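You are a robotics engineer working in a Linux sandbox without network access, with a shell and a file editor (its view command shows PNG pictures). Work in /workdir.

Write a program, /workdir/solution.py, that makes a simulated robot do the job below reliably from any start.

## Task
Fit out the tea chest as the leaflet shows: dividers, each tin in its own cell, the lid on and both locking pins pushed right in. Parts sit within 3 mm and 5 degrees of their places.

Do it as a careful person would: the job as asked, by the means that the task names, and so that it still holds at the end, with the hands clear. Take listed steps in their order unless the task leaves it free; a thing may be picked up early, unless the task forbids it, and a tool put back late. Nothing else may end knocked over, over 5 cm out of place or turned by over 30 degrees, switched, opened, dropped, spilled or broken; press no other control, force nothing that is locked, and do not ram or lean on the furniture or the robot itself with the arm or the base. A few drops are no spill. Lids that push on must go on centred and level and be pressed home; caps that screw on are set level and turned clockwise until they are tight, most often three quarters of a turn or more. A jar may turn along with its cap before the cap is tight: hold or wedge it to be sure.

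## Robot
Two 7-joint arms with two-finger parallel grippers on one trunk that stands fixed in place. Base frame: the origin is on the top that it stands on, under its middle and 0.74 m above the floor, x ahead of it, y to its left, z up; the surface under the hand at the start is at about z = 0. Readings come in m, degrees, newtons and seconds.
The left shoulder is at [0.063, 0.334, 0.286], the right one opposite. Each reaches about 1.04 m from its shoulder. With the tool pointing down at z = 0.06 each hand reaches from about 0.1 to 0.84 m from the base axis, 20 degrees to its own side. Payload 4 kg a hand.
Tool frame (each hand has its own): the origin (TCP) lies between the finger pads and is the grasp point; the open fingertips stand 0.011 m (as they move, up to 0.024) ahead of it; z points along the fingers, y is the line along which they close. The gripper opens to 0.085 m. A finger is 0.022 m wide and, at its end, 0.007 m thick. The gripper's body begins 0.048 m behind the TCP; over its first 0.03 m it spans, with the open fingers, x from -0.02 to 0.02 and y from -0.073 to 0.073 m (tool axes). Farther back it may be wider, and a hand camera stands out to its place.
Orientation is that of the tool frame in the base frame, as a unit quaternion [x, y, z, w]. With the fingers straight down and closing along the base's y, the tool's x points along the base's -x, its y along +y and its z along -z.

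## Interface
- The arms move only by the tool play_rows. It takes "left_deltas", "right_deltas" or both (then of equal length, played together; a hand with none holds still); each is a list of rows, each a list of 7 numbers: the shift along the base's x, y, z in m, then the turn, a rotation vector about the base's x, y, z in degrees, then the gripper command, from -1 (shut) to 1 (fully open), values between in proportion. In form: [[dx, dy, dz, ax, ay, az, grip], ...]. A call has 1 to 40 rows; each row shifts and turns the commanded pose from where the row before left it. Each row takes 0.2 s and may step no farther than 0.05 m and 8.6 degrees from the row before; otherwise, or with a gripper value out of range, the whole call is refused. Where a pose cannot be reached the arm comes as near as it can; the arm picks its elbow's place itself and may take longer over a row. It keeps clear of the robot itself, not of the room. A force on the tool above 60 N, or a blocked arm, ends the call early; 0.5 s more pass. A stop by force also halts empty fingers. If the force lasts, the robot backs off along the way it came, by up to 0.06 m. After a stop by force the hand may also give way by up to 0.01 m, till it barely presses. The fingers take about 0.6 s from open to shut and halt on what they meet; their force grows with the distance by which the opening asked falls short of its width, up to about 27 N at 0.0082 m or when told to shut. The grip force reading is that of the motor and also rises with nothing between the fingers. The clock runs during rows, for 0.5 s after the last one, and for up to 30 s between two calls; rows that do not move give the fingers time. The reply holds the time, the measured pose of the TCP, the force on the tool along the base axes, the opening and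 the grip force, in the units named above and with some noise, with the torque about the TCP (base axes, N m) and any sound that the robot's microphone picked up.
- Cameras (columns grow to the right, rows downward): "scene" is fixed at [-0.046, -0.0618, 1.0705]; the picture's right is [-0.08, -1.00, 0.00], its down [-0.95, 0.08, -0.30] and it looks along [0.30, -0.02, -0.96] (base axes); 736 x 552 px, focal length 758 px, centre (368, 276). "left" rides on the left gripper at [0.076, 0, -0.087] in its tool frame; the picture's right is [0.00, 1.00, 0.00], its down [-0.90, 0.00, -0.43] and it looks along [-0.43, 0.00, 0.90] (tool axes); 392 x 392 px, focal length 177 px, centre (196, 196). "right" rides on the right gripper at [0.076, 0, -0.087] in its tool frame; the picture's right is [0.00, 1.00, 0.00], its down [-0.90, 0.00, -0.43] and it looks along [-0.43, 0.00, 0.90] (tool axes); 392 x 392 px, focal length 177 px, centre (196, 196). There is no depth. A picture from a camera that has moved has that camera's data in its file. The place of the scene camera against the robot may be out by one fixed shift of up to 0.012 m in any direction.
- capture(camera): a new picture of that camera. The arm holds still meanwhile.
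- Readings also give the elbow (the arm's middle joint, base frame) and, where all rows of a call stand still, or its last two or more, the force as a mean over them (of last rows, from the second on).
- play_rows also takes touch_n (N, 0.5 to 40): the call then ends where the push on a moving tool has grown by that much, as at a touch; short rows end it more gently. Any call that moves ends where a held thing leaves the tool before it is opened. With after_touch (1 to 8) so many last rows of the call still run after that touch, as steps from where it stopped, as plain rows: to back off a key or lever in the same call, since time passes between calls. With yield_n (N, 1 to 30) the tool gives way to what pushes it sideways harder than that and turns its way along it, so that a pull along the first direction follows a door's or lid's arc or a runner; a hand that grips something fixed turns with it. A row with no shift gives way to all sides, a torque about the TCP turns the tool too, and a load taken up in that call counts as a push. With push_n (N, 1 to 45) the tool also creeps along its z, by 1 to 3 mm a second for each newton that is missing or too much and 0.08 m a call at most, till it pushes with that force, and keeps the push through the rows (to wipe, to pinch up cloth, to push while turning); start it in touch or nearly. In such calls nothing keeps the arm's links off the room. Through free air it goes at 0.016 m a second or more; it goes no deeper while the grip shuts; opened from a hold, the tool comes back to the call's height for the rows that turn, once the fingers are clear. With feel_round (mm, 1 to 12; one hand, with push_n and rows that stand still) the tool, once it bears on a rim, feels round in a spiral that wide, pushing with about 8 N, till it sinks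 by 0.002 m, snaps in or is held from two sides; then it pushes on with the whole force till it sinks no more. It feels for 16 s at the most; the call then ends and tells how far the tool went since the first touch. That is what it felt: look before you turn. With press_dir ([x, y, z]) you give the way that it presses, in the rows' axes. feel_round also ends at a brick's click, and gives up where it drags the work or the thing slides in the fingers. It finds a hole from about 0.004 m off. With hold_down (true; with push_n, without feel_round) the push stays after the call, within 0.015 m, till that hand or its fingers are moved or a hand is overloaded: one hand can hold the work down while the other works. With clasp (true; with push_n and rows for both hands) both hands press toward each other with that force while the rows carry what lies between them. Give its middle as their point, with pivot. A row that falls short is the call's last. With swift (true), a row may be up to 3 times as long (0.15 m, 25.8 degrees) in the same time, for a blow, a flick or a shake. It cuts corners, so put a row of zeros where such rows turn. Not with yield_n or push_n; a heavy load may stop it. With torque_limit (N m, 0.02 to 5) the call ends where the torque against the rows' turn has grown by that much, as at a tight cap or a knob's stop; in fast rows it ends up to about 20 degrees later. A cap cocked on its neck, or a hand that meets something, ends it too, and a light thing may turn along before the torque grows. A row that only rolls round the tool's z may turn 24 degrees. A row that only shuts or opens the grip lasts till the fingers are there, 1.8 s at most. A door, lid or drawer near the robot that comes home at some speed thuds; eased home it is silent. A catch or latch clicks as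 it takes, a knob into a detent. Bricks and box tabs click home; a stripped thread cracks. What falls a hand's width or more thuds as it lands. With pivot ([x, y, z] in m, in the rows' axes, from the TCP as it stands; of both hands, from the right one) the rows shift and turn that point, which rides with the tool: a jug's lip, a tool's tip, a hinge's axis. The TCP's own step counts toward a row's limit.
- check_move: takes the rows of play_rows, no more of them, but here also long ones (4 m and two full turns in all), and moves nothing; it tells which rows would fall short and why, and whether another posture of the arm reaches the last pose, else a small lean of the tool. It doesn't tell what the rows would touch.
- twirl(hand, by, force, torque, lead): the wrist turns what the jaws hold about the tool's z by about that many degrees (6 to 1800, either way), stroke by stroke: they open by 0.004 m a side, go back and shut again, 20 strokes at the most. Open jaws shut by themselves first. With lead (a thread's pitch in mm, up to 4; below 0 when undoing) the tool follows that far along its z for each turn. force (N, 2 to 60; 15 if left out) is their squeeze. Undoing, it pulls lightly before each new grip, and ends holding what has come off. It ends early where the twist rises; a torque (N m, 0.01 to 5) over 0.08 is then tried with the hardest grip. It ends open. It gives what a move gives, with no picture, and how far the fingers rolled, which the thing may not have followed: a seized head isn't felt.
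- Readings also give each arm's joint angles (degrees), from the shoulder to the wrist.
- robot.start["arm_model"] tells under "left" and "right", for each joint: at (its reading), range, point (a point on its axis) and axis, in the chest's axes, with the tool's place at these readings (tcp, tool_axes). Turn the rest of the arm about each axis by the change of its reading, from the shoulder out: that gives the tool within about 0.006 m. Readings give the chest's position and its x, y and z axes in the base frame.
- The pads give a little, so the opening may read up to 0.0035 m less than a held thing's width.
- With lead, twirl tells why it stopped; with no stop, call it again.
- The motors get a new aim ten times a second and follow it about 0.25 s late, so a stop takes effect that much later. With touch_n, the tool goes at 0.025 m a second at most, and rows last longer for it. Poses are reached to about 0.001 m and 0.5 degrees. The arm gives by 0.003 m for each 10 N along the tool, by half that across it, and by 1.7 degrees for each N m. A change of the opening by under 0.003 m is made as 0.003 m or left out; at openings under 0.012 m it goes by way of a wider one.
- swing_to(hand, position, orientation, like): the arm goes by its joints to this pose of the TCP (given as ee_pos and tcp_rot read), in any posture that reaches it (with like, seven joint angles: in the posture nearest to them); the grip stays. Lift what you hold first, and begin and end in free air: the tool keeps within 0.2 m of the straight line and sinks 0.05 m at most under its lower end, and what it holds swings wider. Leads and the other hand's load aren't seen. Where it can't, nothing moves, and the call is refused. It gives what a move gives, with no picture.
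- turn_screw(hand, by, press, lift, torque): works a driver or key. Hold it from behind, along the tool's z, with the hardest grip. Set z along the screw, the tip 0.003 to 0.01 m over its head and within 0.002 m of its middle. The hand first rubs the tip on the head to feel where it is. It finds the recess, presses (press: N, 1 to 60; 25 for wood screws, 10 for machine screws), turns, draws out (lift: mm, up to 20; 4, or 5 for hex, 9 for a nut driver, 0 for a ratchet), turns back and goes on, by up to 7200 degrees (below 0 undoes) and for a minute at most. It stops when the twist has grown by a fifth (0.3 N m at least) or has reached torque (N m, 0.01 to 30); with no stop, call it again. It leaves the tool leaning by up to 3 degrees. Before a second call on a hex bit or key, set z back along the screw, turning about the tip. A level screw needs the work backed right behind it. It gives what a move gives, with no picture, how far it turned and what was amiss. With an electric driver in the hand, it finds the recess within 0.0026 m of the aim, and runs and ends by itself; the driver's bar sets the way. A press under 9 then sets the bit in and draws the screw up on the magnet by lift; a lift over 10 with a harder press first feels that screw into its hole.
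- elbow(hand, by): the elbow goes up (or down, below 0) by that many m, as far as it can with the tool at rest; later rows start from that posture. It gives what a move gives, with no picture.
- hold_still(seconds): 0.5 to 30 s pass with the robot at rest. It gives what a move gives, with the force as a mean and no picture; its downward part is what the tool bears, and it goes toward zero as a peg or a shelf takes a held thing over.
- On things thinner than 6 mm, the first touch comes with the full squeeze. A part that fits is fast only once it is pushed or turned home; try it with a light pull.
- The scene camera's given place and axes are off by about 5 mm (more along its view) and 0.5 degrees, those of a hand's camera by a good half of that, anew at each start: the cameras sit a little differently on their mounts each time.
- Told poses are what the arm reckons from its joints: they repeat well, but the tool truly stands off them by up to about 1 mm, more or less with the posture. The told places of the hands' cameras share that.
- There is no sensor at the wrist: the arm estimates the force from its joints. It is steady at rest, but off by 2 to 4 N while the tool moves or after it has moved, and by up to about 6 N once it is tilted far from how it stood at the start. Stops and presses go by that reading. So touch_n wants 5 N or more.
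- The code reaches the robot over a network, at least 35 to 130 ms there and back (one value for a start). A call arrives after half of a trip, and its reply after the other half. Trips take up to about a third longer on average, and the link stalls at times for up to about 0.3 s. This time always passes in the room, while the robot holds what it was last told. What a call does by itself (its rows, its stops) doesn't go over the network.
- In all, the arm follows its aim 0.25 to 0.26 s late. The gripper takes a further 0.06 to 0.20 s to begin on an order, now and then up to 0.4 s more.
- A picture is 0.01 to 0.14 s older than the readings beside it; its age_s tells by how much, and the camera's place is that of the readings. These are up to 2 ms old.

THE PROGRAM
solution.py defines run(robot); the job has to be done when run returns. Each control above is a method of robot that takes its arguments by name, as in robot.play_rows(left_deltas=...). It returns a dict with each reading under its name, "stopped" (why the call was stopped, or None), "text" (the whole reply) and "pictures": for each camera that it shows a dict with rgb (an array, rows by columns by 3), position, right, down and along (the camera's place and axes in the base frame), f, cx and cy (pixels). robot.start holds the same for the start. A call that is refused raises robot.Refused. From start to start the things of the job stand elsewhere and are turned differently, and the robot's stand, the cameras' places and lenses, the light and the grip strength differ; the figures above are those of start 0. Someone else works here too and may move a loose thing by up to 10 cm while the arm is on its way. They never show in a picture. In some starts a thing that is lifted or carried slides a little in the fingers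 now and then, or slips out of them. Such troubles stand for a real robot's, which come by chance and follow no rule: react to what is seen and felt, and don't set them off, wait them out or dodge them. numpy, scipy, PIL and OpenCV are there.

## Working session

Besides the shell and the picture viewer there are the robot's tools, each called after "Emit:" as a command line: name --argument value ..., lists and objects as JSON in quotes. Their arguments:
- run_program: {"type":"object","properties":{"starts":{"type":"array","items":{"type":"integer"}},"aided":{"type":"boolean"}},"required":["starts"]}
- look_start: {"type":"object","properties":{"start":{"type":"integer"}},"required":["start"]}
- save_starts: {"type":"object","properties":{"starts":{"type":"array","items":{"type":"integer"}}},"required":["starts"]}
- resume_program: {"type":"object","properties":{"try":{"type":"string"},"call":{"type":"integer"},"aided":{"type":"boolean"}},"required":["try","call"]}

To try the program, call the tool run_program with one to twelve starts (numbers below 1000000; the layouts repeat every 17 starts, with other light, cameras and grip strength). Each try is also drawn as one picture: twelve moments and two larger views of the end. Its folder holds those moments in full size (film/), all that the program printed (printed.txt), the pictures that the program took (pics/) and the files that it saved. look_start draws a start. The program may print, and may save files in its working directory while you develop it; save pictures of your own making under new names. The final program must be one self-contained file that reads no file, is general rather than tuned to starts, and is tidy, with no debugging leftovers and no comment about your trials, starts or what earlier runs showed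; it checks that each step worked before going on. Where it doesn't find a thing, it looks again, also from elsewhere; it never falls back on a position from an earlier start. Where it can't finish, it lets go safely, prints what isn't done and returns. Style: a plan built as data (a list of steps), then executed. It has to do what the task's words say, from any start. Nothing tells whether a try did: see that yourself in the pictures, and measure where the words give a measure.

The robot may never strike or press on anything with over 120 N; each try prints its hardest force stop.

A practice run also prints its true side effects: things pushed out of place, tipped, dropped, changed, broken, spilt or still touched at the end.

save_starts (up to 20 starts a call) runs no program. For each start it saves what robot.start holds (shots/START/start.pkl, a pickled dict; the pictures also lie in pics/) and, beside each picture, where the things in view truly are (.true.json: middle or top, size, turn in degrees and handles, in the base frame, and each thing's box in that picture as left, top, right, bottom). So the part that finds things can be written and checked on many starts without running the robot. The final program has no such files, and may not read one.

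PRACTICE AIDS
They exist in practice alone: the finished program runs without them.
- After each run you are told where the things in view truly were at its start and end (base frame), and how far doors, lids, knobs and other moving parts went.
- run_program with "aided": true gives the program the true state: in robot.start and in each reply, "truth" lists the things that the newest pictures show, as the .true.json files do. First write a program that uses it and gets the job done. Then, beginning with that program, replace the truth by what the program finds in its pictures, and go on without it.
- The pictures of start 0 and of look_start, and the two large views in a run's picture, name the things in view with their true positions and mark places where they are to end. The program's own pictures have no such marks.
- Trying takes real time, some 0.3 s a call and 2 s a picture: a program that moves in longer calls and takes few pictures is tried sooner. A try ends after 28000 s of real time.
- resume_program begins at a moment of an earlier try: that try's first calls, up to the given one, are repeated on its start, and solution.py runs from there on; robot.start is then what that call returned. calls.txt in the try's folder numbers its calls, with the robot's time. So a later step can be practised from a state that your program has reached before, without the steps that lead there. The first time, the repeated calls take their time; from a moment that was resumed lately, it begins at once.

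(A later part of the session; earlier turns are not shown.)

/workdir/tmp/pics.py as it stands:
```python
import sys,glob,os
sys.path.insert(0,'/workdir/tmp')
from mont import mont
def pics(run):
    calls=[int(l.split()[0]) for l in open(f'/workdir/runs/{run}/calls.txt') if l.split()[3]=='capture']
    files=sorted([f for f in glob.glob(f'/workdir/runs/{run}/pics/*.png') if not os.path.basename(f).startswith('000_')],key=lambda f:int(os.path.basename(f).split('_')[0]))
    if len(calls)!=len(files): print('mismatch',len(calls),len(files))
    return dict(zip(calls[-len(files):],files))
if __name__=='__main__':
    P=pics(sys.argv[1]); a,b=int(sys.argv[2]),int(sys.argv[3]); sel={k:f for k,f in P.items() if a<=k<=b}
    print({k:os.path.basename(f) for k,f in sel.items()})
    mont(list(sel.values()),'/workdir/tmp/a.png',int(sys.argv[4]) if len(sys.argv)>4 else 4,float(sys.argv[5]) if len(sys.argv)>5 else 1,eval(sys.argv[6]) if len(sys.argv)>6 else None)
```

```bash
cd /workdir && cat src/i_choose.py
```

```text
# ---------------------------------------------------------------- choosing arm, grip and goal

# A target at home is in the chest's frame. With an onward move, the target is where the other hand takes over.
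# With an opening of zero the part is not lifted but dragged to the target.
Move = namedtuple("Move", "cost arm grip opening target home drop onward", defaults=(0.0, None))
Option = namedtuple("Option", "cost q size", defaults=(np.inf, None, 0.0))
APPROACH = 0.04
LET_GO = 10 * MM
SELF_CLEARANCE = 9 * MM
MEETING_POINTS = ((0.3, 0, 0.18), (0.36, 0, 0.22))


def cheapest(moves):
    return min((move for move in moves if np.isfinite(move.cost)), key=lambda move: move.cost, default=None)


def to_cruise(T, balls, least=0.0):
    return raised(T, max(least, CRUISE - lowest(T, balls)))


def load_balls(part, held):
    """A part that is held at a pose, as balls in the tool frame."""
    return np.c_[apply(held, part.shape.hull[:, :3]), part.shape.hull[:, 3]]


def with_load(part, held, gap):
    return np.vstack([hand_balls(gap), load_balls(part, held)])


def pick_track(part, T, grip, opening):
    """Tool poses for a part at T: over it, just short of it, at it, and with it lifted."""
    grasp = T @ grip.T
    near = grasp @ pose(-APPROACH * EZ)
    return np.array([to_cruise(near, hand_balls(opening)), near, grasp,
                     to_cruise(grasp, with_load(part, inv(grip.T), grip.width), 0.06)])


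def backing(T):
    """A tool pose and the one to which the hand backs away from it."""
    return T @ pose(np.outer([0, -0.06], EZ))


def way_out(part, target, home):
    return target[:3, :3] @ part.kind.way_out if home else EZ


def place_track(part, held, width, target, home):
    """Tool poses with a part in the hand: over its target, ready for the last stroke, and there."""
    goal = target @ inv(held)
    ready = pose(way_out(part, target, home) * part.kind.stroke) @ goal
    return np.array([to_cruise(ready, with_load(part, held, width)), ready, goal])


def rough_grips(part, walls):
    """Grips from above that suit a part's outline as it lies, whatever its faces. They serve to move it aside.

    A grip that is not square to the part turns it as the fingers shut. That is harmless only with a pin,
    which may so be taken along walls that have this heading.
    """
    surface = apply(part.T, part.shape.edges.points) / MM
    closings = [(unit(axis * (1, 1, 0)), 0) for axis in part.T[:3, :3].T if abs(axis[2]) < 0.72]
    if part.kind is LOCKING_PIN:
        closings += [(turn(EZ, walls + yaw) @ EX, 2) for yaw in range(0, 180, 30)]
    grips = []
    for (closing, cost), offset, lean in product(closings, np.linspace(-1, 1, 9), (0, 12, -12, 25, -25, 40, -40)):
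        along, approach = np.cross(closing, EZ), leaning(closing, lean)
        centre = part.middle / MM + offset * (np.ptp(surface @ along) / 2 + 2) * along
        x, y, z = np.array([np.cross(closing, approach), closing, approach]) @ (surface - centre).T
        y, z = y[np.abs(x) < 11], z[np.abs(x) < 11]
        if len(y) > 3 and 4 < np.ptp(y) < 70:
            tip, width = centre + closing * (y.min() + y.max()) / 2 + approach * min(z.max(), 8), np.ptp(y)
            for grip in pinches(tip, closing, approach, width, cost + width / 25 + 1.5 * abs(offset), True, width - 3):
                T = raised(grip.T, max(0, (surface[:, 2].min() + 1) * MM - lowest(grip.T, hand_balls(grip.width))))
                if between_pads(apply(inv(T), surface * MM), grip.width) > grip.width - 1.2 * MM:
                    grips.append(grip._replace(T=inv(part.T) @ T))
    return grips


def between_pads(points, gap):
    """How wide the stretch of some points in the tool frame is that lies well inside the pads."""
    across = points[(np.abs(points[:, 0]) < 9.2 * MM) & (points[:, 2] < fingertip(gap) - 1.8 * MM), 1]
    return np.ptp(across) if len(across) else 0.0


def drag_track(T, shift):
    """Poses of the shut fingers as they come down to T and then slide along."""
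    return np.array([to_cruise(T, hand_balls(0), 0.05), *pose(np.outer(np.linspace(0, 1, 6), shift)) @ T])


def meeting_poses(giver, first, second):
    """Poses of a part in the air between the arms at which each of two grips leans toward its own arm."""
    if abs(first.T[:3, 2] @ second.T[:3, 2]) > 0.95:
        return []
    sides = [(0, giver.side, 1), (0, -giver.side, 1)]
    R = Rotation.align_vectors(sides, [-first.T[:3, 2], -second.T[:3, 2]])[0].as_matrix()
    return [pose(point, turn(EZ, yaw) @ R) for point in MEETING_POINTS for yaw in (0, 30, -30)]


class Chooser:
    """Weighs the ways of taking one part as it lies now.

    Grips that have failed count against it. With a squeeze, the fingers may brush past what stands about.
    """

    def __init__(self, bench, part, failed=(), squeeze=0.0):
        self.bench, self.part, self.failed = bench, part, failed
        self.fixtures, self.mats = narrowed(bench.fixtures, squeeze), narrowed(bench.mats, squeeze)
        self.others = narrowed(bench.things(*[other for other in bench.parts if other.name == part.name]), squeeze / 2)
        self.walls = {arm: bench.walls(arm, parked=True, give=2.3 * squeeze) for arm in bench.arms}
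        self.picks = {}

    @staticmethod
    def follow(arm, track, gap, walls):
        """How awkward a track is for an arm, and the posture to begin it in."""
        q, cost = arm.postures(track[None], walls)
        room = room_for(track, hand_balls(gap), walls + arm.column).min() if np.isfinite(cost[0]) else 0
        return Option(cost[0] + max(0, 0.02 - room) / 0.006, q[0]) if room > SELF_CLEARANCE else Option()

    def picking(self, arm, grip):
        """The option of taking the part so; its size is the opening to come with."""
        key = arm, grip.T.tobytes()
        if key not in self.picks:
            option = self.weigh_pick(arm, grip)
            self.picks[key] = option._replace(cost=option.cost + self.penalty(arm, grip))
        return self.picks[key]

    def penalty(self, arm, grip):
        """A cost that grows fast with the failures of a like grip, by either hand and either way round."""
        either_way = self.part.T @ grip.T @ pose(R=[LEVEL, HALF_TURN])
        misses = [apart(either_way, tried) for _, tried in self.failed]
        alike = sum(length.min() < 0.008 and angle.min() < 14 for length, angle in misses)
        return 1.2 * alike ** 2 + 0.6 * sum(used is arm for used, _ in self.failed)

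    def weigh_pick(self, arm, grip):
        part, options = self.part, [Option()]
        for i, extra in enumerate(part.kind.openings):
            opening = min(grip.width + extra, FULL_GAP)
            room = self.finger_room(grip, opening)
            if room > 2 * MM:
                cost, q, _ = self.follow(arm, pick_track(part, part.T, grip, opening), opening, self.walls[arm])
                options.append(Option(cost + 0.3 * i + max(0, 7 * MM - room) / (3 * MM), q, opening))
                if room > 7 * MM:
                    break
        return min(options, key=lambda option: option.cost)

    def finger_room(self, grip, opening):
        """The least clearance of the hand as it comes to the part, shuts on it and lifts it."""
        part, others = self.part, self.others
        grasp, shut = part.T @ grip.T, hand_balls(grip.width)
        if grip.by_feel:
            grasp, ground = raised(grasp, 1.8 * MM), others + self.fixtures + self.mats + [TABLE]
            if min(room_for(grasp, balls, ground) for balls in (shut, hand_balls(opening))) < 2 * MM:
                return 0.0
        elif lowest(grasp, shut) < MAT_TOP + MM:
            return 0.0
        coming = room_for(grasp @ pose(np.outer([0, -0.012, -0.025, -0.04], EZ)), hand_balls(opening),
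                          others + part.boxes + self.fixtures)
        return min(coming.min(), room_for(raised(grasp, np.array([0.015, 0.035])), shut, others).min() + 3 * MM)

    def placing(self, arm, grip, target, home):
        """The option of setting the part down so; its size is how far above the goal the fingers have room to open."""
        part = self.part
        target = self.bench.chest.T @ target if home else target
        track = place_track(part, inv(grip.T), grip.width, target, home)
        kept_up = linkage_balls(round(grip.width / MM)) if grip.by_feel else hand_balls(grip.width)
        if not home and lowest(track[2], kept_up) < MAT_TOP + MM:
            return Option()
        cost, q, _ = self.follow(arm, track, grip.width + LET_GO, self.walls[arm])
        if np.isfinite(cost):
            things = self.bench.things(part)
            for drop in np.arange(0, 23 if home and part.kind is TEA_TIN else 1, 2) * MM:
                poses = pose(np.outer(drop + np.array([0, 0.012, 0.03]), way_out(part, target, home))) @ track[2]
                if all(room_for(poses, hand_balls(gap), things).min() > MM for gap in (grip.width + LET_GO, grip.width)):
                    return Option(cost + (drop > 0) + drop / (6 * MM), q, drop)
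        return Option()

    def lean_costs(self, grips, targets, home):
        """What it costs that the fingers lean: for each grip as it is taken, and at each target."""
        tools = np.array([grip.T for grip in grips])
        taken = tilt(self.part.T @ tools)
        placed = tilt((self.bench.chest.T @ targets if home else targets)[None] @ tools[:, None])
        return (np.where(taken > 78, np.inf, [grip.cost for grip in grips] + (taken / 40) ** 2 + taken / 100),
                np.where(placed > (35 if home else 78), np.inf, (placed / (20 if home else 45)) ** 2 + placed / 100))

    def best(self, grips, targets, costs, home):
        """The cheapest move to any of the targets, or None."""
        if not (len(grips) and len(targets)):
            return None
        taken, placed = self.lean_costs(grips, targets, home)
        bounds, best = taken[:, None] + placed + costs, None
        for i, j in zip(*np.unravel_index(np.argsort(bounds, None)[:np.isfinite(bounds).sum()], bounds.shape)):
            if best and bounds[i, j] + (0.8 if home else 2.0) > best.cost:
                break
            for arm in self.bench.arms:
                pick = self.picking(arm, grips[i])
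                place = self.placing(arm, grips[i], targets[j], home) if np.isfinite(pick.cost) else Option()
                if np.isfinite(place.cost):
                    cost = bounds[i, j] + pick.cost + place.cost + 0.4 * arm.effort(place.q, pick.q)
                    if not best or cost < best.cost:
                        best = Move(cost, arm, grips[i], pick.size, targets[j], home, place.size)
        return best

    # ---- by way of the table

    def spare_spots(self):
        """Free flat spots near the chest that both arms reach well, the best first."""
        bench, part = self.bench, self.part
        spots, to_edge, room = bench.openness(part, grid(*bench.area, 0.015))
        room = np.where(to_edge > 0.048, room - np.abs(part.shape.hull[:, :2]).max(), 0)
        reach = np.array([np.linalg.norm((spots - arm.chain.shoulder)[:, :2], axis=1) for arm in bench.arms])
        scores = (4 + 15 * np.minimum(room, 0.05) - 3 * np.abs(np.clip(reach, 0.34, 0.65) - reach).sum(0)
                  - 2 * np.linalg.norm(spots - bench.chest.middle, axis=1))
        return peaks(spots, np.where((room > 0.012) & (spots[:, 0] > 0.05), scores, 0), 0.08, 6)

    def places(self, rests):
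        """Poses of the part on the spare spots, turned every way."""
        rests = raised(rests, -lowest(rests, self.part.shape.hull))
        return np.array([pose(spot, turn(EZ, yaw)) @ rest
                         for spot in self.spare_spots() for yaw in range(0, 360, 45) for rest in rests])

    def refuge(self):
        """Where the hand that holds the part can set it down with the fingers about straight down; or None."""
        part, arm = self.part, self.part.carrier
        square = settled(part.shape, pose(R=downward(0)) @ part.local, 55)
        grip = Grip(inv(part.local), arm.gap, 0, True, 0)
        move = cheapest(Move(self.placing(arm, grip, T, False).cost + i / 40, arm, grip, arm.gap, T, False)
                        for i, T in enumerate(self.places(pose(R=[square[:3, :3]]))))
        return move.target if move else None

    def aside(self, grips, rests, most=np.inf):
        """The cheapest move to a spare spot, counting how hard it would be to take the part from there."""
        places = self.places(rests)
        return self.best(grips, places, np.minimum([self.regrip_cost(T) for T in places], most), False)

    def regrip_cost(self, T):
        """The cost of taking the part from a pose, by a grip from which it can then be set upright."""
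        part = copy(self.part)
        part.believe(T)
        later = Chooser(self.bench, part)
        grips = sorted(part.kind.grips, key=lambda grip: grip.cost)
        tools = np.array([grip.T for grip in grips])
        worst = np.maximum(tilt(T @ tools), tilt(tools))
        return min(later.picking(arm, grips[i]).cost for i in np.flatnonzero(worst < worst.min() + 1)[:2]
                   for arm in self.bench.arms)

    def upright_aside(self):
        return self.aside(self.part.kind.grips, self.part.shape.rests[:1])

    def lying_aside(self):
        shape = self.part.shape
        lying = [rest @ way for rest in shape.rests if abs(rest[2, 2]) < 0.01 for way in shape.symmetries]
        return self.aside(self.part.kind.grips, np.array(lying)) if self.part.kind is TEA_TIN else None

    def roughly_aside(self):
        """Aside as the part lies; but a pin that stands on end is set down aslant if it can be, to fall over."""
        part = self.part
        grips, rise = rough_grips(part, heading(self.bench.chest.T)), part.T[2, 0]
        on_end = part.kind is LOCKING_PIN and abs(rise) > 0.7
        return (on_end and self.aside(grips, pose(R=[turn(EY, -35 * np.sign(rise))]), 3)
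                or self.aside(grips, pose(R=[part.T[:3, :3]]), 3))

    def hemmed_in(self, shifts):
        """A cost for how little room the part would leave the fingers and the arms after each shift."""
        ends = apply(self.part.T, np.outer([-0.052, 0.052], EX)) + shifts[:, None]
        _, to_edge, room = self.bench.openness(self.part, ends.reshape(-1, 3))
        lack = np.maximum(0, 0.055 - np.minimum(to_edge + 5 * MM, room)).reshape(-1, 2)
        return 150 * lack.min(1) + 40 * lack.max(1) + 25 * np.maximum(0, 0.15 - ends[..., 0].mean(1))

    def slides(self):
        """Shifts that leave the part less hemmed in, with their costs, the best first.

        It may brush along other things, but must part from a rack, which it could hook and pull along.
        """
        bench, part = self.bench, self.part
        obstacles = bench.things(part) + bench.mats + bench.backdrop + MAST
        surface = np.c_[apply(part.T, part.shape.edges.points) + 2 * MM * EZ, np.zeros(len(part.shape.edges.points))]
        lengths = np.arange(1, 51) * 6 * MM
        least = min(0.0, room_for(np.eye(4), surface, obstacles)) - 2 * MM
        off_rack = np.minimum(3 * MM, room_for(np.eye(4), surface, bench.fixtures) - MM + lengths / 4)
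        shifts = [np.zeros(3)]
        for angle in np.r_[heading(bench.chest.T) + np.arange(0, 360, 10), heading(part.T) + np.array([0, 180])]:
            way = np.outer(lengths, turn(EZ, angle) @ EX)
            free = (room_for(pose(way), surface, obstacles) > least) & (room_for(pose(way), surface, bench.fixtures) > off_rack)
            shifts += list(way[np.minimum.accumulate(free)][2::3])
        hemmed = self.hemmed_in(np.array(shifts))
        costs = hemmed + 8 * np.linalg.norm(shifts, axis=1)
        return [(costs[i], shifts[i]) for i in np.argsort(costs) if hemmed[i] < hemmed[0] - 0.3]

    def dragging(self):
        """The cheapest way to slide a flat part into the open under the shut fingertips, or None."""
        bench, part = self.bench, self.part
        things, moves = bench.things(part) + bench.fixtures, []
        for cost, shift in self.slides()[:36:2]:
            cost += 6 * part.T[2, 2] ** 2
            for along, yaw, lean in product((0, -0.035, 0.035), range(0, 360, 45), (0, 15)):
                R = downward(heading(part.T) + yaw) @ turn(EY, -lean)
                T = pose(apply(part.T, along * EX) - fingertip(0) * R[:, 2], R)
                track = drag_track(raised(T, (3 + lean / 5) * MM), shift)
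                if room_for(track, hand_balls(0), things).min() > 3 * MM:
                    grip = Grip(inv(part.T) @ track[1], 0.0, cost + 30 * abs(along) + lean / 15, True, 0.0)
                    moves += [Move(grip.cost + self.follow(arm, track, 0, self.walls[arm]).cost + self.penalty(arm, grip),
                                   arm, grip, 0.0, pose(shift) @ part.T, False) for arm in bench.arms]
            if cheapest(moves):
                break
        return cheapest(moves)

    # ---- by way of the other hand

    def by_handover(self, targets):
        """The cheapest way for one hand to take the part and offer it to the other, which fits it. Or None."""
        kind, moves = self.part.kind, []
        taken = self.lean_costs(kind.passing_grips, targets, True)[0]
        placed = self.lean_costs(kind.grips, targets, True)[1]
        for giver in self.bench.arms:
            taker, firsts, seconds = self.bench.other(giver), [], []
            for i in np.flatnonzero(np.isfinite(taken)):
                pick = self.picking(giver, kind.passing_grips[i])
                firsts.append(Move(taken[i] + pick.cost, giver, kind.passing_grips[i], pick.size, None, False))
            for i, j in np.argwhere(np.isfinite(placed)):
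                grip = kind.grips[i]
                cost = grip.cost + placed[i, j] + self.placing(taker, grip, targets[j], True).cost
                seconds.append(Move(cost, taker, grip, grip.width + kind.openings[0], targets[j], True))
            for first, second in product(*(sorted(some, key=lambda move: move.cost)[:4] for some in (firsts, seconds))):
                if np.isfinite(first.cost + second.cost):
                    moves += [first._replace(cost=self.meeting_cost(first, second, T), target=T, onward=second)
                              for T in meeting_poses(giver, first.grip, second.grip)]
        return cheapest(moves)

    def meeting_cost(self, first, second, T):
        giving = self.follow(first.arm, backing(T @ first.grip.T), first.opening, self.walls[first.arm])
        if not np.isfinite(giving.cost):
            return np.inf
        walls = self.bench.furniture + MAST + first.arm.body(giving.q, first.opening)
        taking = self.follow(second.arm, pick_track(self.part, T, second.grip, second.opening)[:3], second.opening, walls)
        return first.cost + giving.cost + taking.cost + second.cost

    def choose(self):
        """Straight into the chest if that is sound; else by a change of grip. None if no grip reaches it."""
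        kind = self.part.kind
        targets = self.part.place @ kind.shape.symmetries
        ways = [(0, lambda: self.best(kind.grips, targets, 0, True)),
                (3, lambda: self.by_handover(targets) if kind.passing_grips else self.upright_aside()),
                (7, self.dragging if kind.passing_grips else self.lying_aside), (9, self.roughly_aside)]
        best, least = None, np.inf
        for detour, way in ways:
            move = way() if least > detour + 4.5 else None
            if move and move.cost + detour < least:
                best, least = move, move.cost + detour
        return best
```

```bash
cd /workdir && cat src/j_fit.py; cat tmp/dev.py; cat tmp/v8.py
```

```text
# ---------------------------------------------------------------- taking, fitting and checking

ATTEMPTS = 18
IN_HAND = np.array([5 * MM, 0.3 * MM, 5 * MM, 0.004, 0.1, 0.005])
ON_THE_KNOB = np.array([4 * MM, 1 * MM, 4 * MM, 0.02, 0.06, 0.06])
SLIDES = twist([(x, 0, z, 0, angle, 0) for x, z, angle in product((0, -0.006, 0.006), (0, 0.008), (0, -0.15, 0.15))])
TOUCH = 7
HOME = 2.6 * MM


class Fitter:
    """Brings parts to their places, one at a time."""

    def __init__(self, bench):
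        self.bench = bench
        self.troubles = (Setback, bench.robot.Refused)
        self.failed, self.presses, self.missed_at = [], 0, np.inf

    def reach(self, arm, track):
        """Swings to the first pose of a track, in a posture that can follow the rest."""
        q, cost = arm.postures(track[None], self.bench.walls(arm))
        if not (np.isfinite(cost[0]) and self.bench.travel(arm, arm.chain.settle(q[0], track[0])[0])):
            raise Setback(f"the {arm.name} arm finds no way there")

    # ---- taking and letting go

    def grasp(self, part, move, views):
        """Comes to a part, takes a last look and shuts the fingers on it."""
        bench, arm, grip = self.bench, move.arm, move.grip
        arm.set_gap(move.opening)
        track = pick_track(part, part.T, grip, move.opening)
        self.reach(arm, track)
        arm.go(track[1], touch_n=TOUCH + 3)
        view = bench.capture(arm)
        # A single view can mislead, so it does not count twice against the same place.
        if np.linalg.norm(part.middle - self.missed_at) > 4 * MM and not bench.bears_out(view, part, if_hidden=True):
            self.missed_at = part.middle
            raise Setback("it is no longer where it was")
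        bench.measure(part, views + [view])
        _, near, goal, _ = pick_track(part, part.T, grip, move.opening)
        arm.go(near)
        if grip.by_feel:
            self.feel_down(part, move, goal)
        else:
            arm.go(goal, touch_n=TOUCH + 2)
        # Fingers that miss reach farther the more they shut, so near the table they shut in two steps.
        for gap in (grip.width - 9 * MM, 0) if grip.by_feel and grip.width > 0.022 else (0,):
            arm.set_gap(gap)
            found = arm.gap
            if not max(-grip.give, gap + 2 * MM - grip.width) < found - grip.width < 0.45 * grip.give:
                arm.set_gap(max(move.opening, found + 4 * MM))
                raise Setback(f"the fingers shut to {found / MM:.1f} mm on it")
        # The fingers centre the part and square it up.
        off = untwist(inv(part.T @ grip.T) @ arm.T) * (1, 0, 1, 0, 1, 0)
        self.hold(part, arm, inv(grip.T @ twist(off)))

    def feel_down(self, part, move, goal):
        """Feels for what a part lies on, and holds the fingertips so that they just clear that as they shut."""
        arm, grip = move.arm, move.grip
        arm.go(raised(goal, 6 * MM), touch_n=TOUCH)
        touched = arm.shift(-15 * MM * EZ, step=2 * MM, touch_n=TOUCH - 1)
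        ground = lowest(arm.T, hand_balls(arm.gap))
        too_high = ground - lowest(goal, hand_balls(grip.width))
        by_touch = part.kind is LOCKING_PIN and move.home
        if too_high > 3.5 * MM or by_touch and not touched:
            raise Setback("the fingertips did not find what it lies on")
        if by_touch:
            tips = apply(arm.T, fingertip(arm.gap) * EZ)[2]
            cradled = MAT_TOP + 4.5 * MM < tips < MAT_TOP + 9 * MM
            part.believe(levelled(part.T, tips + PIN_OVER_CRADLE * MM if cradled else ground + PIN_RADIUS * MM))
        least = ground + 0.9 * MM - lowest(arm.T, hand_balls(grip.width))
        arm.shift(max(least, (part.T @ grip.T - arm.T)[2, 3] - (4 if touched else 2) * MM) * EZ)

    def hold(self, part, arm, held):
        part.carrier, part.local = arm, held
        arm.load, arm.least_gap = load_balls(part, held), arm.gap - max(2.5 * MM, 0.2 * arm.gap)
        self.bench.lifted.add(part.colour)

    def drag(self, part, move):
        """Sets the shut fingertips on a part and slides it to the move's target."""
        arm, shift = move.arm, (move.target - part.T)[:3, 3]
        track = drag_track(part.T @ move.grip.T, shift)
        self.bench.park(self.bench.other(arm))
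        arm.set_gap(0)
        self.reach(arm, track)
        arm.go(raised(track[1], 0.025), touch_n=TOUCH)
        if arm.shift(-0.04 * EZ, step=3 * MM, touch_n=TOUCH - 1):
            for stretch in (0 * shift, shift):
                arm.shift(stretch, step=4 * MM, push_n=TOUCH + 1, press_dir=[0, 0, -1])
            part.believe(move.target)
        arm.shift(0.012 * EZ, step=5 * MM)
        arm.rise()

    def pick(self, part, move, views):
        arm = move.arm
        self.bench.park(self.bench.other(arm))
        self.grasp(part, move, views)
        taken = arm.T
        if arm.shift(0.025 * EZ, step=5 * MM, touch_n=18):
            arm.move(taken, step=5 * MM)
            self.let_go(part, arm, EZ)
            raise Setback("it does not come free")
        arm.move(to_cruise(taken, arm.balls(), 0.06))

    def hand_over(self, part, move):
        """Holds a part out to the other hand, and lets go once that has it."""
        giver = move.arm
        self.reach(giver, backing(move.target @ inv(part.local)))
        self.grasp(part, move.onward, self.inspect(part, giver, park=False))
        giver.load = None
        giver.set_gap(move.opening)
        giver.move(backing(giver.T)[1])
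        self.bench.park(giver)

    def let_go(self, part, arm, out):
        """Opens the fingers a little and takes the hand away."""
        arm.load = None
        part.believe(part.T)
        arm.set_gap(arm.gap + LET_GO)
        arm.shift(0.012 * out, step=5 * MM)
        arm.rise()

    def put_down(self, part, arm, target):
        """Stands the held part on the table."""
        track = place_track(part, part.local, arm.gap, target, False)
        self.reach(arm, track)
        arm.go(track[1], touch_n=TOUCH + 3)
        arm.shift(-(part.kind.stroke + 8 * MM) * EZ, step=5 * MM, touch_n=TOUCH + 1)
        self.let_go(part, arm, EZ)

    # ---- fitting

    def inspect(self, part, arm, park=True):
        """Measures how the part sits in the fingers; the other hand's camera sees it from the side."""
        bench, other = self.bench, self.bench.other(arm)
        views = [bench.capture(arm)]
        costs = np.minimum(*(degrees_from(s * arm.T[:3, 1] + 0.6 * EZ) for s in (1, -1))) / 20
        side = bench.look(other, part.middle, 0.17 + 0.7 * part.shape.girth, costs, part)
        if park:
            bench.park(other)
        arm.shift(np.zeros(3))
        if not side:
            return views
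        prior = prior_along(part.local[:3, :3], ON_THE_KNOB if part.kind is THE_LID else IN_HAND)
        sights = bench.sights(part, views + [side])
        still = fit(part.shape, part.T, sights, POLISH, prior)[0]
        slid = fit(part.shape, arm.T @ SLIDES @ part.local, sights, ((8, 18), (6, 12)) + POLISH, prior)[0]
        found = slid if weight(slid) > 1.15 * weight(still) else still
        if found.support > 0.2:
            self.hold(part, arm, inv(arm.T) @ found.T)
            if part.kind.way_up and part.kind.way_up(found.T, sights) < -0.1:
                self.hold(part, arm, flipped(part.local))
                raise Setback("it is the other way up")
        return views + [side]

    def insert(self, part, move):
        """Carries the held part to the chest and slides it home; if it catches, looks again and sways it in."""
        bench, arm, kind = self.bench, move.arm, part.kind

        def track():
            return place_track(part, part.local, arm.gap, bench.chest.T @ move.target, True)

        def get_ready():
            ready = track()[1]
            if np.linalg.norm((ready - arm.T)[:2, 3]) > 4 * MM:
                arm.go(raised(ready, max(0, arm.T[2, 3] - ready[2, 3])), touch_n=TOUCH + 3)
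            arm.go(ready, touch_n=TOUCH + 3)

        self.reach(arm, track())
        views = [bench.capture(arm)]
        bench.follow_chest(views)
        get_ready()
        for strokes, sway in enumerate(kind.sways):
            views += [bench.capture(arm)] if strokes < kind.blind_strokes else self.inspect(part, arm)
            bench.follow_chest(views)
            get_ready()
            views, start = [], arm.T
            out = way_out(part, bench.chest.T @ move.target, True)
            if self.stroke(part, move, out, sway):
                self.let_go(part, arm, out)
                part.believe(bench.chest.T @ move.target)
                return
            arm.shift(out * ((start - arm.T)[:3, 3] @ out), step=5 * MM)
        raise Setback("it does not go in")

    def stroke(self, part, move, out, sway):
        """Pushes the held part toward its place, gently at first and firmly once inside. True if it got there.

        The chest stands loose, so a part that catches from the side would shove it along unfelt.
        """
        bench, arm, kind = self.bench, move.arm, part.kind

        def left():
            return (part.T - bench.chest.T @ move.target)[:3, 3] @ out

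        def reached(stop):
            if out[2] < 0.5:
                bench.follow_chest([bench.capture(arm)])
            return left() < max(stop + 2.5 * MM, kind.inside + move.drop)

        if sway:
            arm.shift(-out * (left() - kind.mouth[0]), step=2 * MM, touch_n=TOUCH)
            for stop in kind.mouth[1:]:
                arm.shift(-out * (left() - stop), step=0.18 * MM, sway=sway, touch_n=TOUCH + 2)
                if not reached(stop):
                    return False
        stop = move.drop or -2.5 * MM
        if arm.shift(-out * (left() - stop), step=kind.stroke / 15, touch_n=TOUCH) and left() < kind.stroke / 2:
            arm.shift(-out * (max(left() - stop, 0) + 1.5 * MM), step=kind.stroke / 30, touch_n=kind.firm)
        return reached(stop)

    def press(self, part, shortfall):
        """Pushes a part that stands proud of its place the rest of the way, with shut fingers."""
        bench, kind = self.bench, part.kind
        target = bench.chest.T @ part.place
        out = way_out(part, target, True)
        options = []
        for arm, yaw in product(bench.arms, (0, 180)):
            goal = target @ pose(np.multiply(kind.push_point, MM) + fingertip(0) * EZ, downward(yaw))
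            ready = pose(out * (shortfall + 8 * MM)) @ goal
            track = np.array([to_cruise(ready, hand_balls(0), 0.03), ready, goal])
            clear = room_for(ready, hand_balls(0), bench.things(part)) > 0
            options.append((arm.postures(track[None], bench.walls(arm, parked=True))[1][0] + 9 * (not clear), arm, track))
        _, arm, track = min(options, key=lambda option: option[0])
        bench.park(bench.other(arm))
        arm.set_gap(0)
        self.reach(arm, track)
        arm.go(track[1], touch_n=TOUCH + 3)
        arm.shift(track[2][:3, 3] - track[1][:3, 3] - 3 * MM * out, step=1.2 * MM, touch_n=kind.firm + 4)
        arm.shift(0.012 * out, step=5 * MM)
        arm.rise()
        part.believe(target)
        return arm

    # ---- checking

    def shortfall(self, part, views):
        """How far the part stands out of its place, or None if the views do not show it there."""
        bench, kind = self.bench, part.kind
        target = nearest(bench.chest.T @ part.place @ part.shape.symmetries, part.T)
        offset = apply(inv(target), part.T[:3, 3])
        along = kind.way_out * (offset @ kind.way_out)
        if np.linalg.norm(offset - along) > 0.01 or apart(target, part.T)[1] > 25:
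            return None
        sights = bench.sights(part, views)
        found = fit(part.shape, target @ pose(along), sights, POLISH, kind.seated_freedom)[0]
        corners = part.shape.hull[:, :3]
        errors = apply(inv(target) @ found.T, corners) - corners
        proud = errors @ kind.way_out
        aside = np.linalg.norm(errors - np.outer(proud, kind.way_out), axis=1).mean()
        if bench.merit(part, found, sights) < 0.15 or aside > 4.5 * MM or proud.max() > 0.6 * kind.stroke:
            return None
        if kind.way_up and kind.way_up(found.T, sights) < 0:
            return None
        if proud.max() < HOME:
            part.believe(target, bench.chest)
        else:
            part.believe(found.T)
        return proud.max()

    def confirm(self, part, arm=None):
        """Sees from two sides whether the part is home; an arm that has just left it gives the first view."""
        bench, middle = self.bench, part.middle
        arms = [arm, bench.other(arm)] if arm else bench.by_distance(middle)
        views = [bench.capture(arm)] if arm else []
        sideways = np.minimum(*(degrees_from(s * part.T[:3, 1] + 1.2 * EZ) for s in (1, -1))) / 25
        while len(views) < 2:
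            views.append(bench.look_with_either(arms, middle, 0.18, unlike(views, middle) + sideways, part))
            if not views[-1]:
                raise Setback("neither camera can get a view of it")
        if part is not bench.lid:
            bench.follow_chest(views)
        part.believe(part.T)
        self.shortfall(part, views)
        return part.carrier is bench.chest

    # ---- attempts

    def carry(self, part, move, views):
        """Takes a part and brings it to the move's target. Returns the move that ended it."""
        tried = move.arm, part.T @ move.grip.T
        try:
            self.pick(part, move, views)
            if move.onward:
                self.hand_over(part, move)
                move = move.onward
            if move.home:
                self.insert(part, move)
            else:
                self.put_down(part, move.arm, move.target)
            return move
        except self.troubles:
            self.failed.append(tried)
            self.recover(part)
            raise

    def recover(self, part):
        """Leaves the hands empty and clear; what one still holds goes back to the table."""
        bench, holder = self.bench, part.carrier
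        for arm in bench.arms:
            if (arm is not holder or arm.load is None) and np.linalg.norm(arm.T[:3, 3] - part.middle) < 0.15:
                arm.load = None
                arm.set_gap(max(arm.opening, arm.gap + LET_GO * (arm.opening == 0)))
                arm.shift(-0.03 * arm.T[:3, 2], touch_n=TOUCH + 3)
                arm.rise()
        if holder in bench.arms and holder.load is not None:
            with suppress(*self.troubles):
                bench.park(bench.other(holder))
                holder.rise()
                refuge = Chooser(bench, part).refuge()
                if refuge is not None:
                    self.put_down(part, holder, refuge)
            with suppress(Slipped):
                if holder.load is not None:
                    holder.shift(-lowest(holder.T, holder.balls()) * EZ, step=5 * MM, touch_n=TOUCH + 1)
                    self.let_go(part, holder, EZ)
        if part.carrier in bench.arms:
            bench.let_fall(part)

    def make_room(self, part):
        """Looks over the table again and sets aside a loose neighbour that hems the part in."""
        bench = self.bench
        bench.survey(known=part)
        if Chooser(bench, part, self.failed).choose():
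            return
        surface = apply(part.T, part.shape.hull[:, :3])
        gaps = {other: least_distance(other.boxes, surface).min() for other in bench.parts
                if other is not part and other.carrier is None}
        for other in sorted((other for other in gaps if gaps[other] < 0.04), key=gaps.get):
            views = bench.locate(other)
            move = Chooser(bench, other).upright_aside()
            if move:
                self.carry(other, move, views)
                return
        raise Setback("no grip reaches it")

    def attempt(self, part):
        """One go at a part, from a fresh look at it. True if it is then home."""
        bench = self.bench
        if part.carrier is bench.chest and self.confirm(part):
            return True
        views = bench.locate(part)
        shortfall = self.shortfall(part, views)
        if part.carrier is bench.chest:
            return True
        if shortfall is not None and self.presses < 3:
            self.presses += 1
            return self.confirm(part, self.press(part, shortfall))
        move = Chooser(bench, part, self.failed).choose() or Chooser(bench, part, self.failed, 3 * MM).choose()
        if not move:
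            self.make_room(part)
            return False
        if not move.opening:
            self.failed.append((move.arm, part.T @ move.grip.T))
            self.drag(part, move)
            return False
        move = self.carry(part, move, views)
        return move.home and self.confirm(part, move.arm)

    def fit_in(self, part):
        """Brings a part to its place; if it was put there before, sees that it still is. True if it is home."""
        self.failed, self.presses = [], 0
        for _ in range(ATTEMPTS):
            try:
                if self.attempt(part):
                    return True
            except self.troubles as trouble:
                print(f"{part.name}: {trouble}")
        return False


def run(robot):
    bench = Bench(robot)
    fitter = Fitter(bench)
    to_do = bench.parts + [part for part in bench.parts if part.name in LOOK_AGAIN]
    try:
        bench.take_stock()
        while to_do and fitter.fit_in(to_do[0]):
            to_do.pop(0)
    except fitter.troubles as trouble:
        print(f"Stopped: {trouble}")
    for arm in bench.arms:
        with suppress(*fitter.troubles):
            bench.park(arm)
    names = dict.fromkeys(part.name for part in to_do)
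    print("Not done: " + ", ".join(names) if names else "The tea chest is fitted out.")


# ======================= development harness (not part of the final program)
import pickle, os, time as _time, traceback, builtins, sys
np.set_printoptions(precision=1, suppress=True, linewidth=220)
class D:
    n=0; t=0.0; truth={}; out=None; bench=None; verbose=False; hook=None
def LOG(*a):
    D.out.write(f'[{D.n} {D.t:.0f}s c{_time.process_time():.0f}] '+' '.join(map(str,a))+'\n'); D.out.flush()
def DESC(T):
    if T is None: return 'None'
    return f'{T[:3,3]*1000} y{heading(T):.1f} t{np.degrees(np.arccos(np.clip(T[2,2],-1,1))):.1f}'
def TRUE(part,T=None):
    T=part.T if T is None else T
    if T is None: return ''
    key='chest lid' if part.name=='lid' else 'locking pin' if part.name.endswith(' pin') else ' '.join(part.name.split()[1:]) if 'divider' in part.name else part.colour+' tea tin'
    c=[t for t in D.truth if t['name']==key]
    if not c: return ''
    mid=apply(T,np.array([0,0,.035]) if part.name=='lid' else np.array([.001,0,0]) if part.name.endswith(' pin') else np.zeros(3))
    t=min(c,key=lambda t:np.linalg.norm(np.array(t['centre'])-mid))
    return f"| truth d={(mid-t['centre'])*1000} y{t.get('yaw')} t{t.get('tilt')}"
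class Recorder:
    def __init__(s, robot):
        s.r=robot; s.start=robot.start; s.Refused=robot.Refused; s.f=open('log.pkl','wb') if D.record else None
        s.put('start',{},robot.start); D.truth=robot.start.get('truth',[])
    def put(s,name,kw,r):
        if not s.f: return
        r={k:v for k,v in r.items() if k!='text' or name=='start' or r.get('stopped')}
        if r.get('pictures'): r['pictures']={c:{k:v for k,v in p.items() if k!='rgb'} for c,p in r['pictures'].items()}
        pickle.dump((name,kw,r),s.f); s.f.flush()
    def __getattr__(s,name):
        def f(**kw):
            try: r=getattr(s.r,name)(**kw)
            except s.Refused as e:
                s.put(name,kw,{'refused':str(e)}); LOG('REFUSED',name,str(e)[:200]); raise
            D.n+=1; D.t=r.get('time',D.t); D.truth=r.get('truth',D.truth); s.put(name,kw,r)
            if r.get('stopped'):
                h=kw.get('hand') or ('left' if 'left_deltas' in kw else 'right')
                LOG('   stop:',r['stopped'].split(';')[0][:110],np.array(r[h+'_ee_pos'])*1000,'F',r[h+'_force'],'touch',kw.get('touch_n'))
            snd=[l for l in r.get('text','').split('\n') if 'sound' in l or 'hear' in l]
            if snd: LOG('   SOUND',snd)
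            return r
        return f
def WRAP(cls,name,after=None,before=None):
    f=getattr(cls,name)
    def g(self,*a,**k):
        if before: before(self,*a,**k)
        r=f(self,*a,**k)
        if after: after(r,self,*a,**k)
        return r
    setattr(cls,name,g)
def SNAP(fitter,part):
    LOG('=====',part.name)
    if not D.record: return
    b=fitter.bench
    S=dict(n=D.n,extra=[(0,p.decoys) for p in b.parts],lifted=b.lifted,parts=[(p.name,p.carrier is b.chest,p.local) for p in [b.chest]+b.parts],cams=[(c.mount,c.correction,c.greys) for c in b.cameras.values()],
           furniture=[tuple(x) for x in b.furniture],backdrop=[tuple(x) for x in b.backdrop],fixtures=[tuple(x) for x in b.fixtures],bystanders=[tuple(x) for x in b.bystanders],area=b.area,mats=[tuple(x) for x in b.mats],surveys=b.surveys,
           arms=[a.opening for a in b.arms],readings=dict(b.arms[0].readings),start={k:v for k,v in b.robot.start.items() if k in('arm_model','chest position')},index=b.parts.index(part))
    pickle.dump(S,open(f'snap{D.n:04d}.pkl','wb'))
def RESTORE(robot,S):
    class R: pass
    fake=R(); fake.start={**S['readings'],**S['start'],'pictures':{h:dict(position=np.zeros(3),right=EX,down=EY,along=EZ) for h in HANDS}}
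    b=Bench(fake); b.robot=robot
    for a,o,c,(m,co,g) in zip(b.arms,S['arms'],b.cameras.values(),S['cams']): a.robot=robot; a.opening=o; a.aim=a.T; c.mount,c.correction,c.greys=m,co,g
    for p,(n,inch,loc) in zip([b.chest]+b.parts,S['parts']): p.carrier,p.local=(b.chest if inch else None),loc
    for p,x in zip(b.parts,S.get('extra',[])): p.decoys=x[1]
    b.furniture,b.backdrop,b.fixtures=([Box(*x) for x in S[k]] for k in('furniture','backdrop','fixtures')); b.area,b.surveys=S['area'],S['surveys']; b.mats=[Box(*x) for x in S.get('mats',[])]; b.lifted=S.get('lifted',set()); b.bystanders=[Box(*x) for x in S.get('bystanders',[])]
    return b
def _chest(b): return 'chest '+DESC(b.chest.T)
def _init(r,b,robot): D.bench=b
WRAP(Bench,'__init__',_init)
WRAP(Bench,'find_chest',lambda r,b:LOG('find_chest',_chest(b)))
WRAP(Bench,'calibrate',lambda r,b,arm:LOG('calibrate',arm.name,untwist(b.cameras[arm].correction)[:3]*1000,np.round(np.degrees(untwist(b.cameras[arm].correction)[3:]),2).tolist(),_chest(b)))
WRAP(Bench,'find_bystander',lambda r,b,*a:LOG('bystander',r and DESC(inv(b.chest.T)@r[-1].T)))
def _survey(r,b,*a,**k):
    for p in b.parts:
        if p.carrier is None: LOG('  survey',p.name,DESC(p.T))
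    LOG('  flat',[DESC(m.T)[:-5] for m in b.mats[::3]])
WRAP(Bench,'survey',_survey)
WRAP(Bench,'look',lambda r,b,*a,**k:r is None and LOG('  look failed',a[0].name,a[1]*1000))
WRAP(Bench,'locate',lambda r,b,p:LOG('locate',DESC(p.T),len(r),'views merit %.2f'%b.track(p,r)[1],TRUE(p)))
def _fpre(b,v): D.cb=b.chest.T
def _follow(r,b,v):
    l,a=apart(D.cb,b.chest.T)
    if l>.0008 or a>.4: LOG('  chest moved',(b.chest.T-D.cb)[:2,3]*1000,'%.1f'%(heading(b.chest.T)-heading(D.cb)),len(v),'views')
WRAP(Bench,'follow_chest',_follow,_fpre)
def _choose(m,c):
    if not m: return LOG('choose NONE')
    Q=c.bench.chest.T@m.target if m.home else m.target
    LOG(f'choose {m.arm.name} cost {m.cost:.1f} tilts {tilt(c.part.T@m.grip.T):.0f}/{tilt(Q@m.grip.T):.0f} w{m.grip.width*1000:.0f} open{m.opening*1000:.0f} drop{m.drop*1000:.0f} home={m.home}',DESC(Q),'HANDOVER' if m.onward else '')
WRAP(Chooser,'choose',_choose)
WRAP(Fitter,'fit_in',before=SNAP,after=lambda r,f,p:LOG('fit_in',p.name,r))
WRAP(Fitter,'grasp',lambda r,f,p,m,v:LOG('grasped gap %.1f'%(m.arm.gap*1000),'held-nominal',untwist(m.grip.T@p.local)[:3]*1000,TRUE(p)))
def _pre(f,p,arm,park=True): D.before=p.local
def _insp(r,f,p,arm,park=True):
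    x=untwist(p.local@inv(D.before)); LOG('  inspect',len(r),'views d(tool)',(p.local-D.before)[:3,3]*1000,np.degrees(x[3:]),'sup %.2f'%f.bench.track(p,r)[0].support,TRUE(p))
WRAP(Fitter,'inspect',_insp,_pre)
WRAP(Fitter,'stroke',lambda r,f,p,m,out,sway:LOG('  stroke',r,'sway %.1f'%(sway*1000),'part-goal',(p.T-f.bench.chest.T@m.target)[:3,3]*1000,'F',m.arm.read('force'),'gap %.1f'%(m.arm.gap*1000)))
def _spre(f,p,v): D.sb=p.T
def _short(r,f,p,v):
    tg=nearest(f.bench.chest.T@p.place@p.shape.symmetries,D.sb); x=untwist(inv(tg)@D.sb)
    if np.linalg.norm(x[:3])<.03: LOG('  shortfall',None if r is None else round(r*1000,1),x[:3]*1000,np.degrees(x[3:]),TRUE(p))
WRAP(Fitter,'shortfall',_short,_spre)
WRAP(Fitter,'confirm',lambda r,f,p,arm=None:LOG('confirm',r))
WRAP(Fitter,'feel_down',lambda r,f,p,m,g:LOG('  felt: tips',round(lowest(m.arm.T,hand_balls(m.grip.width))*1000,1),'nominal',round(lowest(g,hand_balls(m.grip.width))*1000,1)))
WRAP(Fitter,'drag',before=lambda f,p,m:LOG('DRAG',(m.target-p.T)[:3,3]*1000,'at',m.grip.T[:3,3]*1000))
WRAP(Fitter,'press',before=lambda f,p,s:LOG('PRESS'))
WRAP(Fitter,'make_room',before=lambda f,p:LOG('MAKE ROOM'))
WRAP(Fitter,'put_down',lambda r,f,p,arm,t:LOG('put_down',DESC(p.T),TRUE(p)))
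WRAP(Fitter,'recover',before=lambda f,p:LOG('RECOVER',repr(sys.exc_info()[1])))
WRAP(Arm,'route',lambda r,a,*x:(r is None or len(r)>3) and LOG('  route',a.name,None if r is None else len(r)))
# ---- practice only: let go of a carried part at a chance moment, to exercise the recoveries
D.drop_at=None; D.drops={}
def _arm_drop(r,f,p,m,v):
    key='divider' if 'divider' in p.name else p.name.split()[-1]
    D.drop_at=None
    if D.drops.get(p.name,0)<2 and D.rng.uniform()<INJECT.get(key,0)*.3**D.drops.get(p.name,0): D.drop_at=(D.t+D.rng.uniform(3,9),m.arm,p)
WRAP(Fitter,'grasp',_arm_drop)
_call=Arm.call
def call(arm,control,**kw):
    if not D.drop_at or D.drop_at[1] is not arm or arm.load is None: return _call(arm,control,**kw)
    left=D.drop_at[0]-D.t
    if control=='swing_to':
        q=np.array(kw['like']); takes=1+np.abs(q-arm.q).max()/22
        if left>takes: return _call(arm,control,**kw)
        if left>1:
            q=arm.q+(q-arm.q)*(left/takes); T=arm.chain.forward(q)[0]
            _call(arm,control,hand=arm.name,position=T[:3,3].tolist(),orientation=Rotation.from_matrix(T[:3,:3]).as_quat().tolist(),like=q.tolist())
    elif left>0: return _call(arm,control,**kw)
    p=D.drop_at[2]; D.drop_at=None; D.drops[p.name]=D.drops.get(p.name,0)+1; LOG('INJECTED DROP',DESC(p.T))
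    row=lambda g:{arm.name+'_deltas':[[0.,0,0,0,0,0,g]]*3}
    arm.robot.play_rows(**row(min(1,2*(arm.gap+.012)/FULL_GAP-1)))
    return _call(arm,'play_rows',**row(-1.))
Arm.call=call
def print(*a):
    LOG('PRINT',*a); D.lost=getattr(D,'lost',0)+('nowhere' in str(a[0]) or 'no grip' in str(a[0]))
    if D.lost==4 and INJECT: D.lost=5; raise RuntimeError('gave up')
    if str(a[0]).startswith(('Not done','The tea','Stopped')): builtins.print(str(a[0])[:100])
_run=run
def run(robot):
    D.record=type(robot).__name__!='Replay'; D.out=open('dev.txt','w') if D.record else sys.stdout
    r=Recorder(robot); D.rng=np.random.default_rng(int(_time.time()*1000)%10**6+os.getpid())
    try:
        if RESUME:
            S=pickle.load(open(RESUME,'rb')); D.n=S['n']; b=RESTORE(r,S); f=Fitter(b)
            for p in b.parts[S['index']:][:COUNT]:
                if not f.fit_in(p): break
        elif ONLY:
            b=Bench(r); f=Fitter(b); b.take_stock(); res=[]
            for p in b.parts:
                if any(k in p.name for k in ONLY): res.append(p.name.split()[0][:2]+('+' if f.fit_in(p) else 'FAIL'))
            builtins.print(' '.join(res))
        else: _run(r)
    except Exception:
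        LOG(traceback.format_exc()); builtins.print(traceback.format_exc()[-300:])
        if not D.record: raise
    import resource
    builtins.print(f'calls {D.n} t {D.t:.0f} cpu {_time.process_time():.0f} rss {resource.getrusage(0).ru_maxrss//1024} real {_time.time()-T0:.0f}')
INJECT={}; ONLY=None; T0=_time.time()
from off import *
ims=[]
for a in sys.argv[1:]:
    run,lo,hi=a.split(':'); R=Run(run); b=R.bench(int(lo)); box=b.furniture[-1]; C=apply(box.T,CORNERS[1::2]*box.half)[[0,1,3,2,0]]
    P=np.vstack([np.linspace(p,q,40) for p,q in zip(C,C[1:])])
    for k in R.between(int(lo),int(hi))[:3]:
        v=R.view(b,k); im=draw(v,[],1).copy(); uv,z=v.project(P)
        for u,w in uv[z>.02].astype(int): cv2.circle(im,(int(u),int(w)),1,(255,0,255),-1)
        cv2.putText(im,f'{run[-2:]}:{k}',(3,14),0,.5,(255,255,0)); ims.append(im)
ims+=[ims[0]*0]*(-len(ims)%3)
Image.fromarray(np.vstack([np.hstack(ims[i:i+3]) for i in range(0,len(ims),3)])).save('/workdir/tmp/a.png')
```

```bash
cd /workdir && ls runs/021_start67 | grep -v snap | head; cat runs/021_start67/printed.txt | tail -30; grep -n "stop:" runs/021_start67/dev.txt | grep -v "touch [0-9]" | head -20; cat tmp/q14.py; cat tmp/off.py
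```

```text
calls.txt
dev.txt
film
film.png
log.pkl
pics
printed.txt
solution.py
Not done: right pin, left pin
calls 1890 t 4108 cpu 650 rss 429 real 3830
335:[1802 3907s c614]    stop: stopped (left hand): the force on the tool passed its limit at 80 N (the readings are from after the stop) [633.4 126.1 189.6] F [-4.6, 2.1, 9.4] touch None
337:[1803 3908s c614]    stop: stopped (left hand): the force on the tool passed its limit at 76 N (the readings are from after the stop) [637.5 122.  191.3] F [-5.5, 1.0, 7.3] touch None
339:[1804 3910s c615]    stop: stopped (left hand): the force on the tool passed its limit at 65 N (the readings are from after the stop) [639.6 118.1 190.7] F [-3.8, 1.3, 6.9] touch None
341:[1805 3911s c615]    stop: stopped (left hand): the force on the tool passed its limit at 60 N (the readings are from after the stop) [640.1 115.3 191.2] F [-3.7, 0.5, 2.6] touch None
343:[1806 3913s c615]    stop: stopped (left hand): the force on the tool passed its limit at 66 N (the readings are from after the stop) [641.2 113.4 188.3] F [-7.1, 1.6, 7.4] touch None
345:[1807 3914s c616]    stop: stopped (left hand): the force on the tool passed its limit at 60 N (the readings are from after the stop) [640.8 111.9 186.5] F [-5.5, 2.1, 8.7] touch None
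from off import *
R=Run(sys.argv[1])
for n,(name,kw,r) in enumerate(R.L):
    if r.get('stopped') and 'as was asked' not in r['stopped'] and 'left the tool' not in r['stopped']:
        b=R.bench(n); h=kw.get('hand') or ('left' if 'left_deltas' in kw else 'right'); a=b.arms[HANDS.index(h)]; L=b.bystanders[0].T@pose((-.0965,0,.0135)); B=a.balls(); P=apply(a.T,B[:,:3])
        d=least_distance(b.furniture,P)-B[:,3]; i=d.argmin(); pts=a.chain.forward(a.q)[1]
        print(n,name,r['stopped'][:100],'\n  tcp in leaflet',apply(inv(L),a.T[:3,3])*1000,'z axis',a.T[:3,2],'F',r[h+'_force'],'torque',r[h+'_torque'],'\n  nearest ball',B[i]*1000,apply(inv(L),P[i])*1000,'d %.0f'%(d[i]*1000),'link room %.0f'%(a.link_room(a.q,b.walls(a))*1000),'wrist',apply(inv(L),pts[5])*1000,'elbow',apply(inv(L),pts[3])*1000)
        if name=='swing_to': print('  goal',apply(inv(L),np.array(kw['position']))*1000,'from',apply(inv(L),np.array(R.readings(n-1)[h+'_ee_pos']))*1000,np.array(R.readings(n-1)[h+'_joint angles']),'->',np.round(kw['like']),'at',a.q)
from vlib import *
import os
from PIL import Image
from pics import pics
_s=open('/workdir/tmp/dev.py').read()
exec(_s[_s.index('def RESTORE'):_s.index('def _chest')])
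def key_of(name): return 'chest lid' if name=='lid' else 'locking pin' if name.endswith(' pin') else ' '.join(name.split()[1:]) if 'divider' in name else name.split()[0]+' tea tin'
class Run:
    def __init__(s,run):
        s.name=run; s.dir=f'/workdir/runs/{run}'; f=open(s.dir+'/log.pkl','rb'); s.L=[]; s.ref=[]
        while True:
            try: e=pickle.load(f)
            except (EOFError,pickle.UnpicklingError): break
            if 'refused' in e[2]: s.ref.append((len(s.L)-1,e))
            else: s.L.append(e)
        s.P=pics(run); s.snaps=sorted(int(os.path.basename(p)[4:8]) for p in glob.glob(s.dir+'/snap*.pkl'))
        s.caps=[n for n,e in enumerate(s.L) if e[0]=='capture']
    def readings(s,n):
        while 'left_ee_pos' not in s.L[n][2]: n-=1
        return {k:v for k,v in s.L[n][2].items() if k.startswith(HANDS)}
    def snap(s,n): return pickle.load(open(s.dir+'/snap%04d.pkl'%max([k for k in s.snaps if k<=n] or s.snaps[:1]),'rb'))
    def bench(s,n):
        S=s.snap(n); b=RESTORE(None,S); b.current=b.parts[S['index']]; b.arms[0].readings.update(s.readings(n)); 'bystanders' in S or s.furnish(b); return b
    def furnish(s,b):
        f=s.dir+'/furn.pkl'
        if not os.path.exists(f):
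            a=RESTORE(None,s.snap(0)); a.backdrop=[]; V=[s.view(a,n) for n in s.between(6,s.snaps[0])][:26]; c=a.chest.T[:2,3]
            pickle.dump([[tuple(x) for x in a.find_level(sh,col,ar+c,(-10,0,10),V)] for sh,col,ar in ((LEAFLET,'walnut',LEAFLET_AREA),(CRUET_STAND,'white',STAND_AREA))],open(f,'wb'))
        L,St=[[Box(*x) for x in k] for k in pickle.load(open(f,'rb'))]
        b.furniture=b.furniture[:2]+L[:1]; b.bystanders=L[1:]+St; b.backdrop=b.furniture+b.bystanders+b.backdrop[-4:]; b.fixtures=b.bystanders+b.fixtures
    def view(s,b,n):
        b.arms[0].readings.update(s.readings(n)); h=s.L[n][1]['camera']; arm=b.arms[HANDS.index(h)]
        pic=dict(s.L[n][2]['pictures'][h],rgb=np.array(Image.open(s.P[n]).convert('RGB')))
        class R:
            def capture(_,camera): return {'pictures':{camera:pic}}
        old,b.robot=b.robot,R(); v=b.capture(arm); b.robot=old; v.n,v.hand,v.raw=n,h,pic['rgb']; return v
    def truth(s,n,name=None):
        T=s.L[n][2].get('truth',[]); return [t for t in T if name is None or t['name']==key_of(name)]
    def between(s,a,b): return [n for n in s.caps if a<=n<=b]
def pin_pose(t): return pose(t['centre'],turn(EZ,t['yaw']))@pose((-.0015,0,0))
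def crop(v,items,point,half=32,sc=4,raw=False):
    im=draw(v,items,sc); uv,_=v.project(point); u,w=(np.clip(uv,half,392-half)*sc).astype(int)
    return im[w-half*sc:w+half*sc,u-half*sc:u+half*sc]
```

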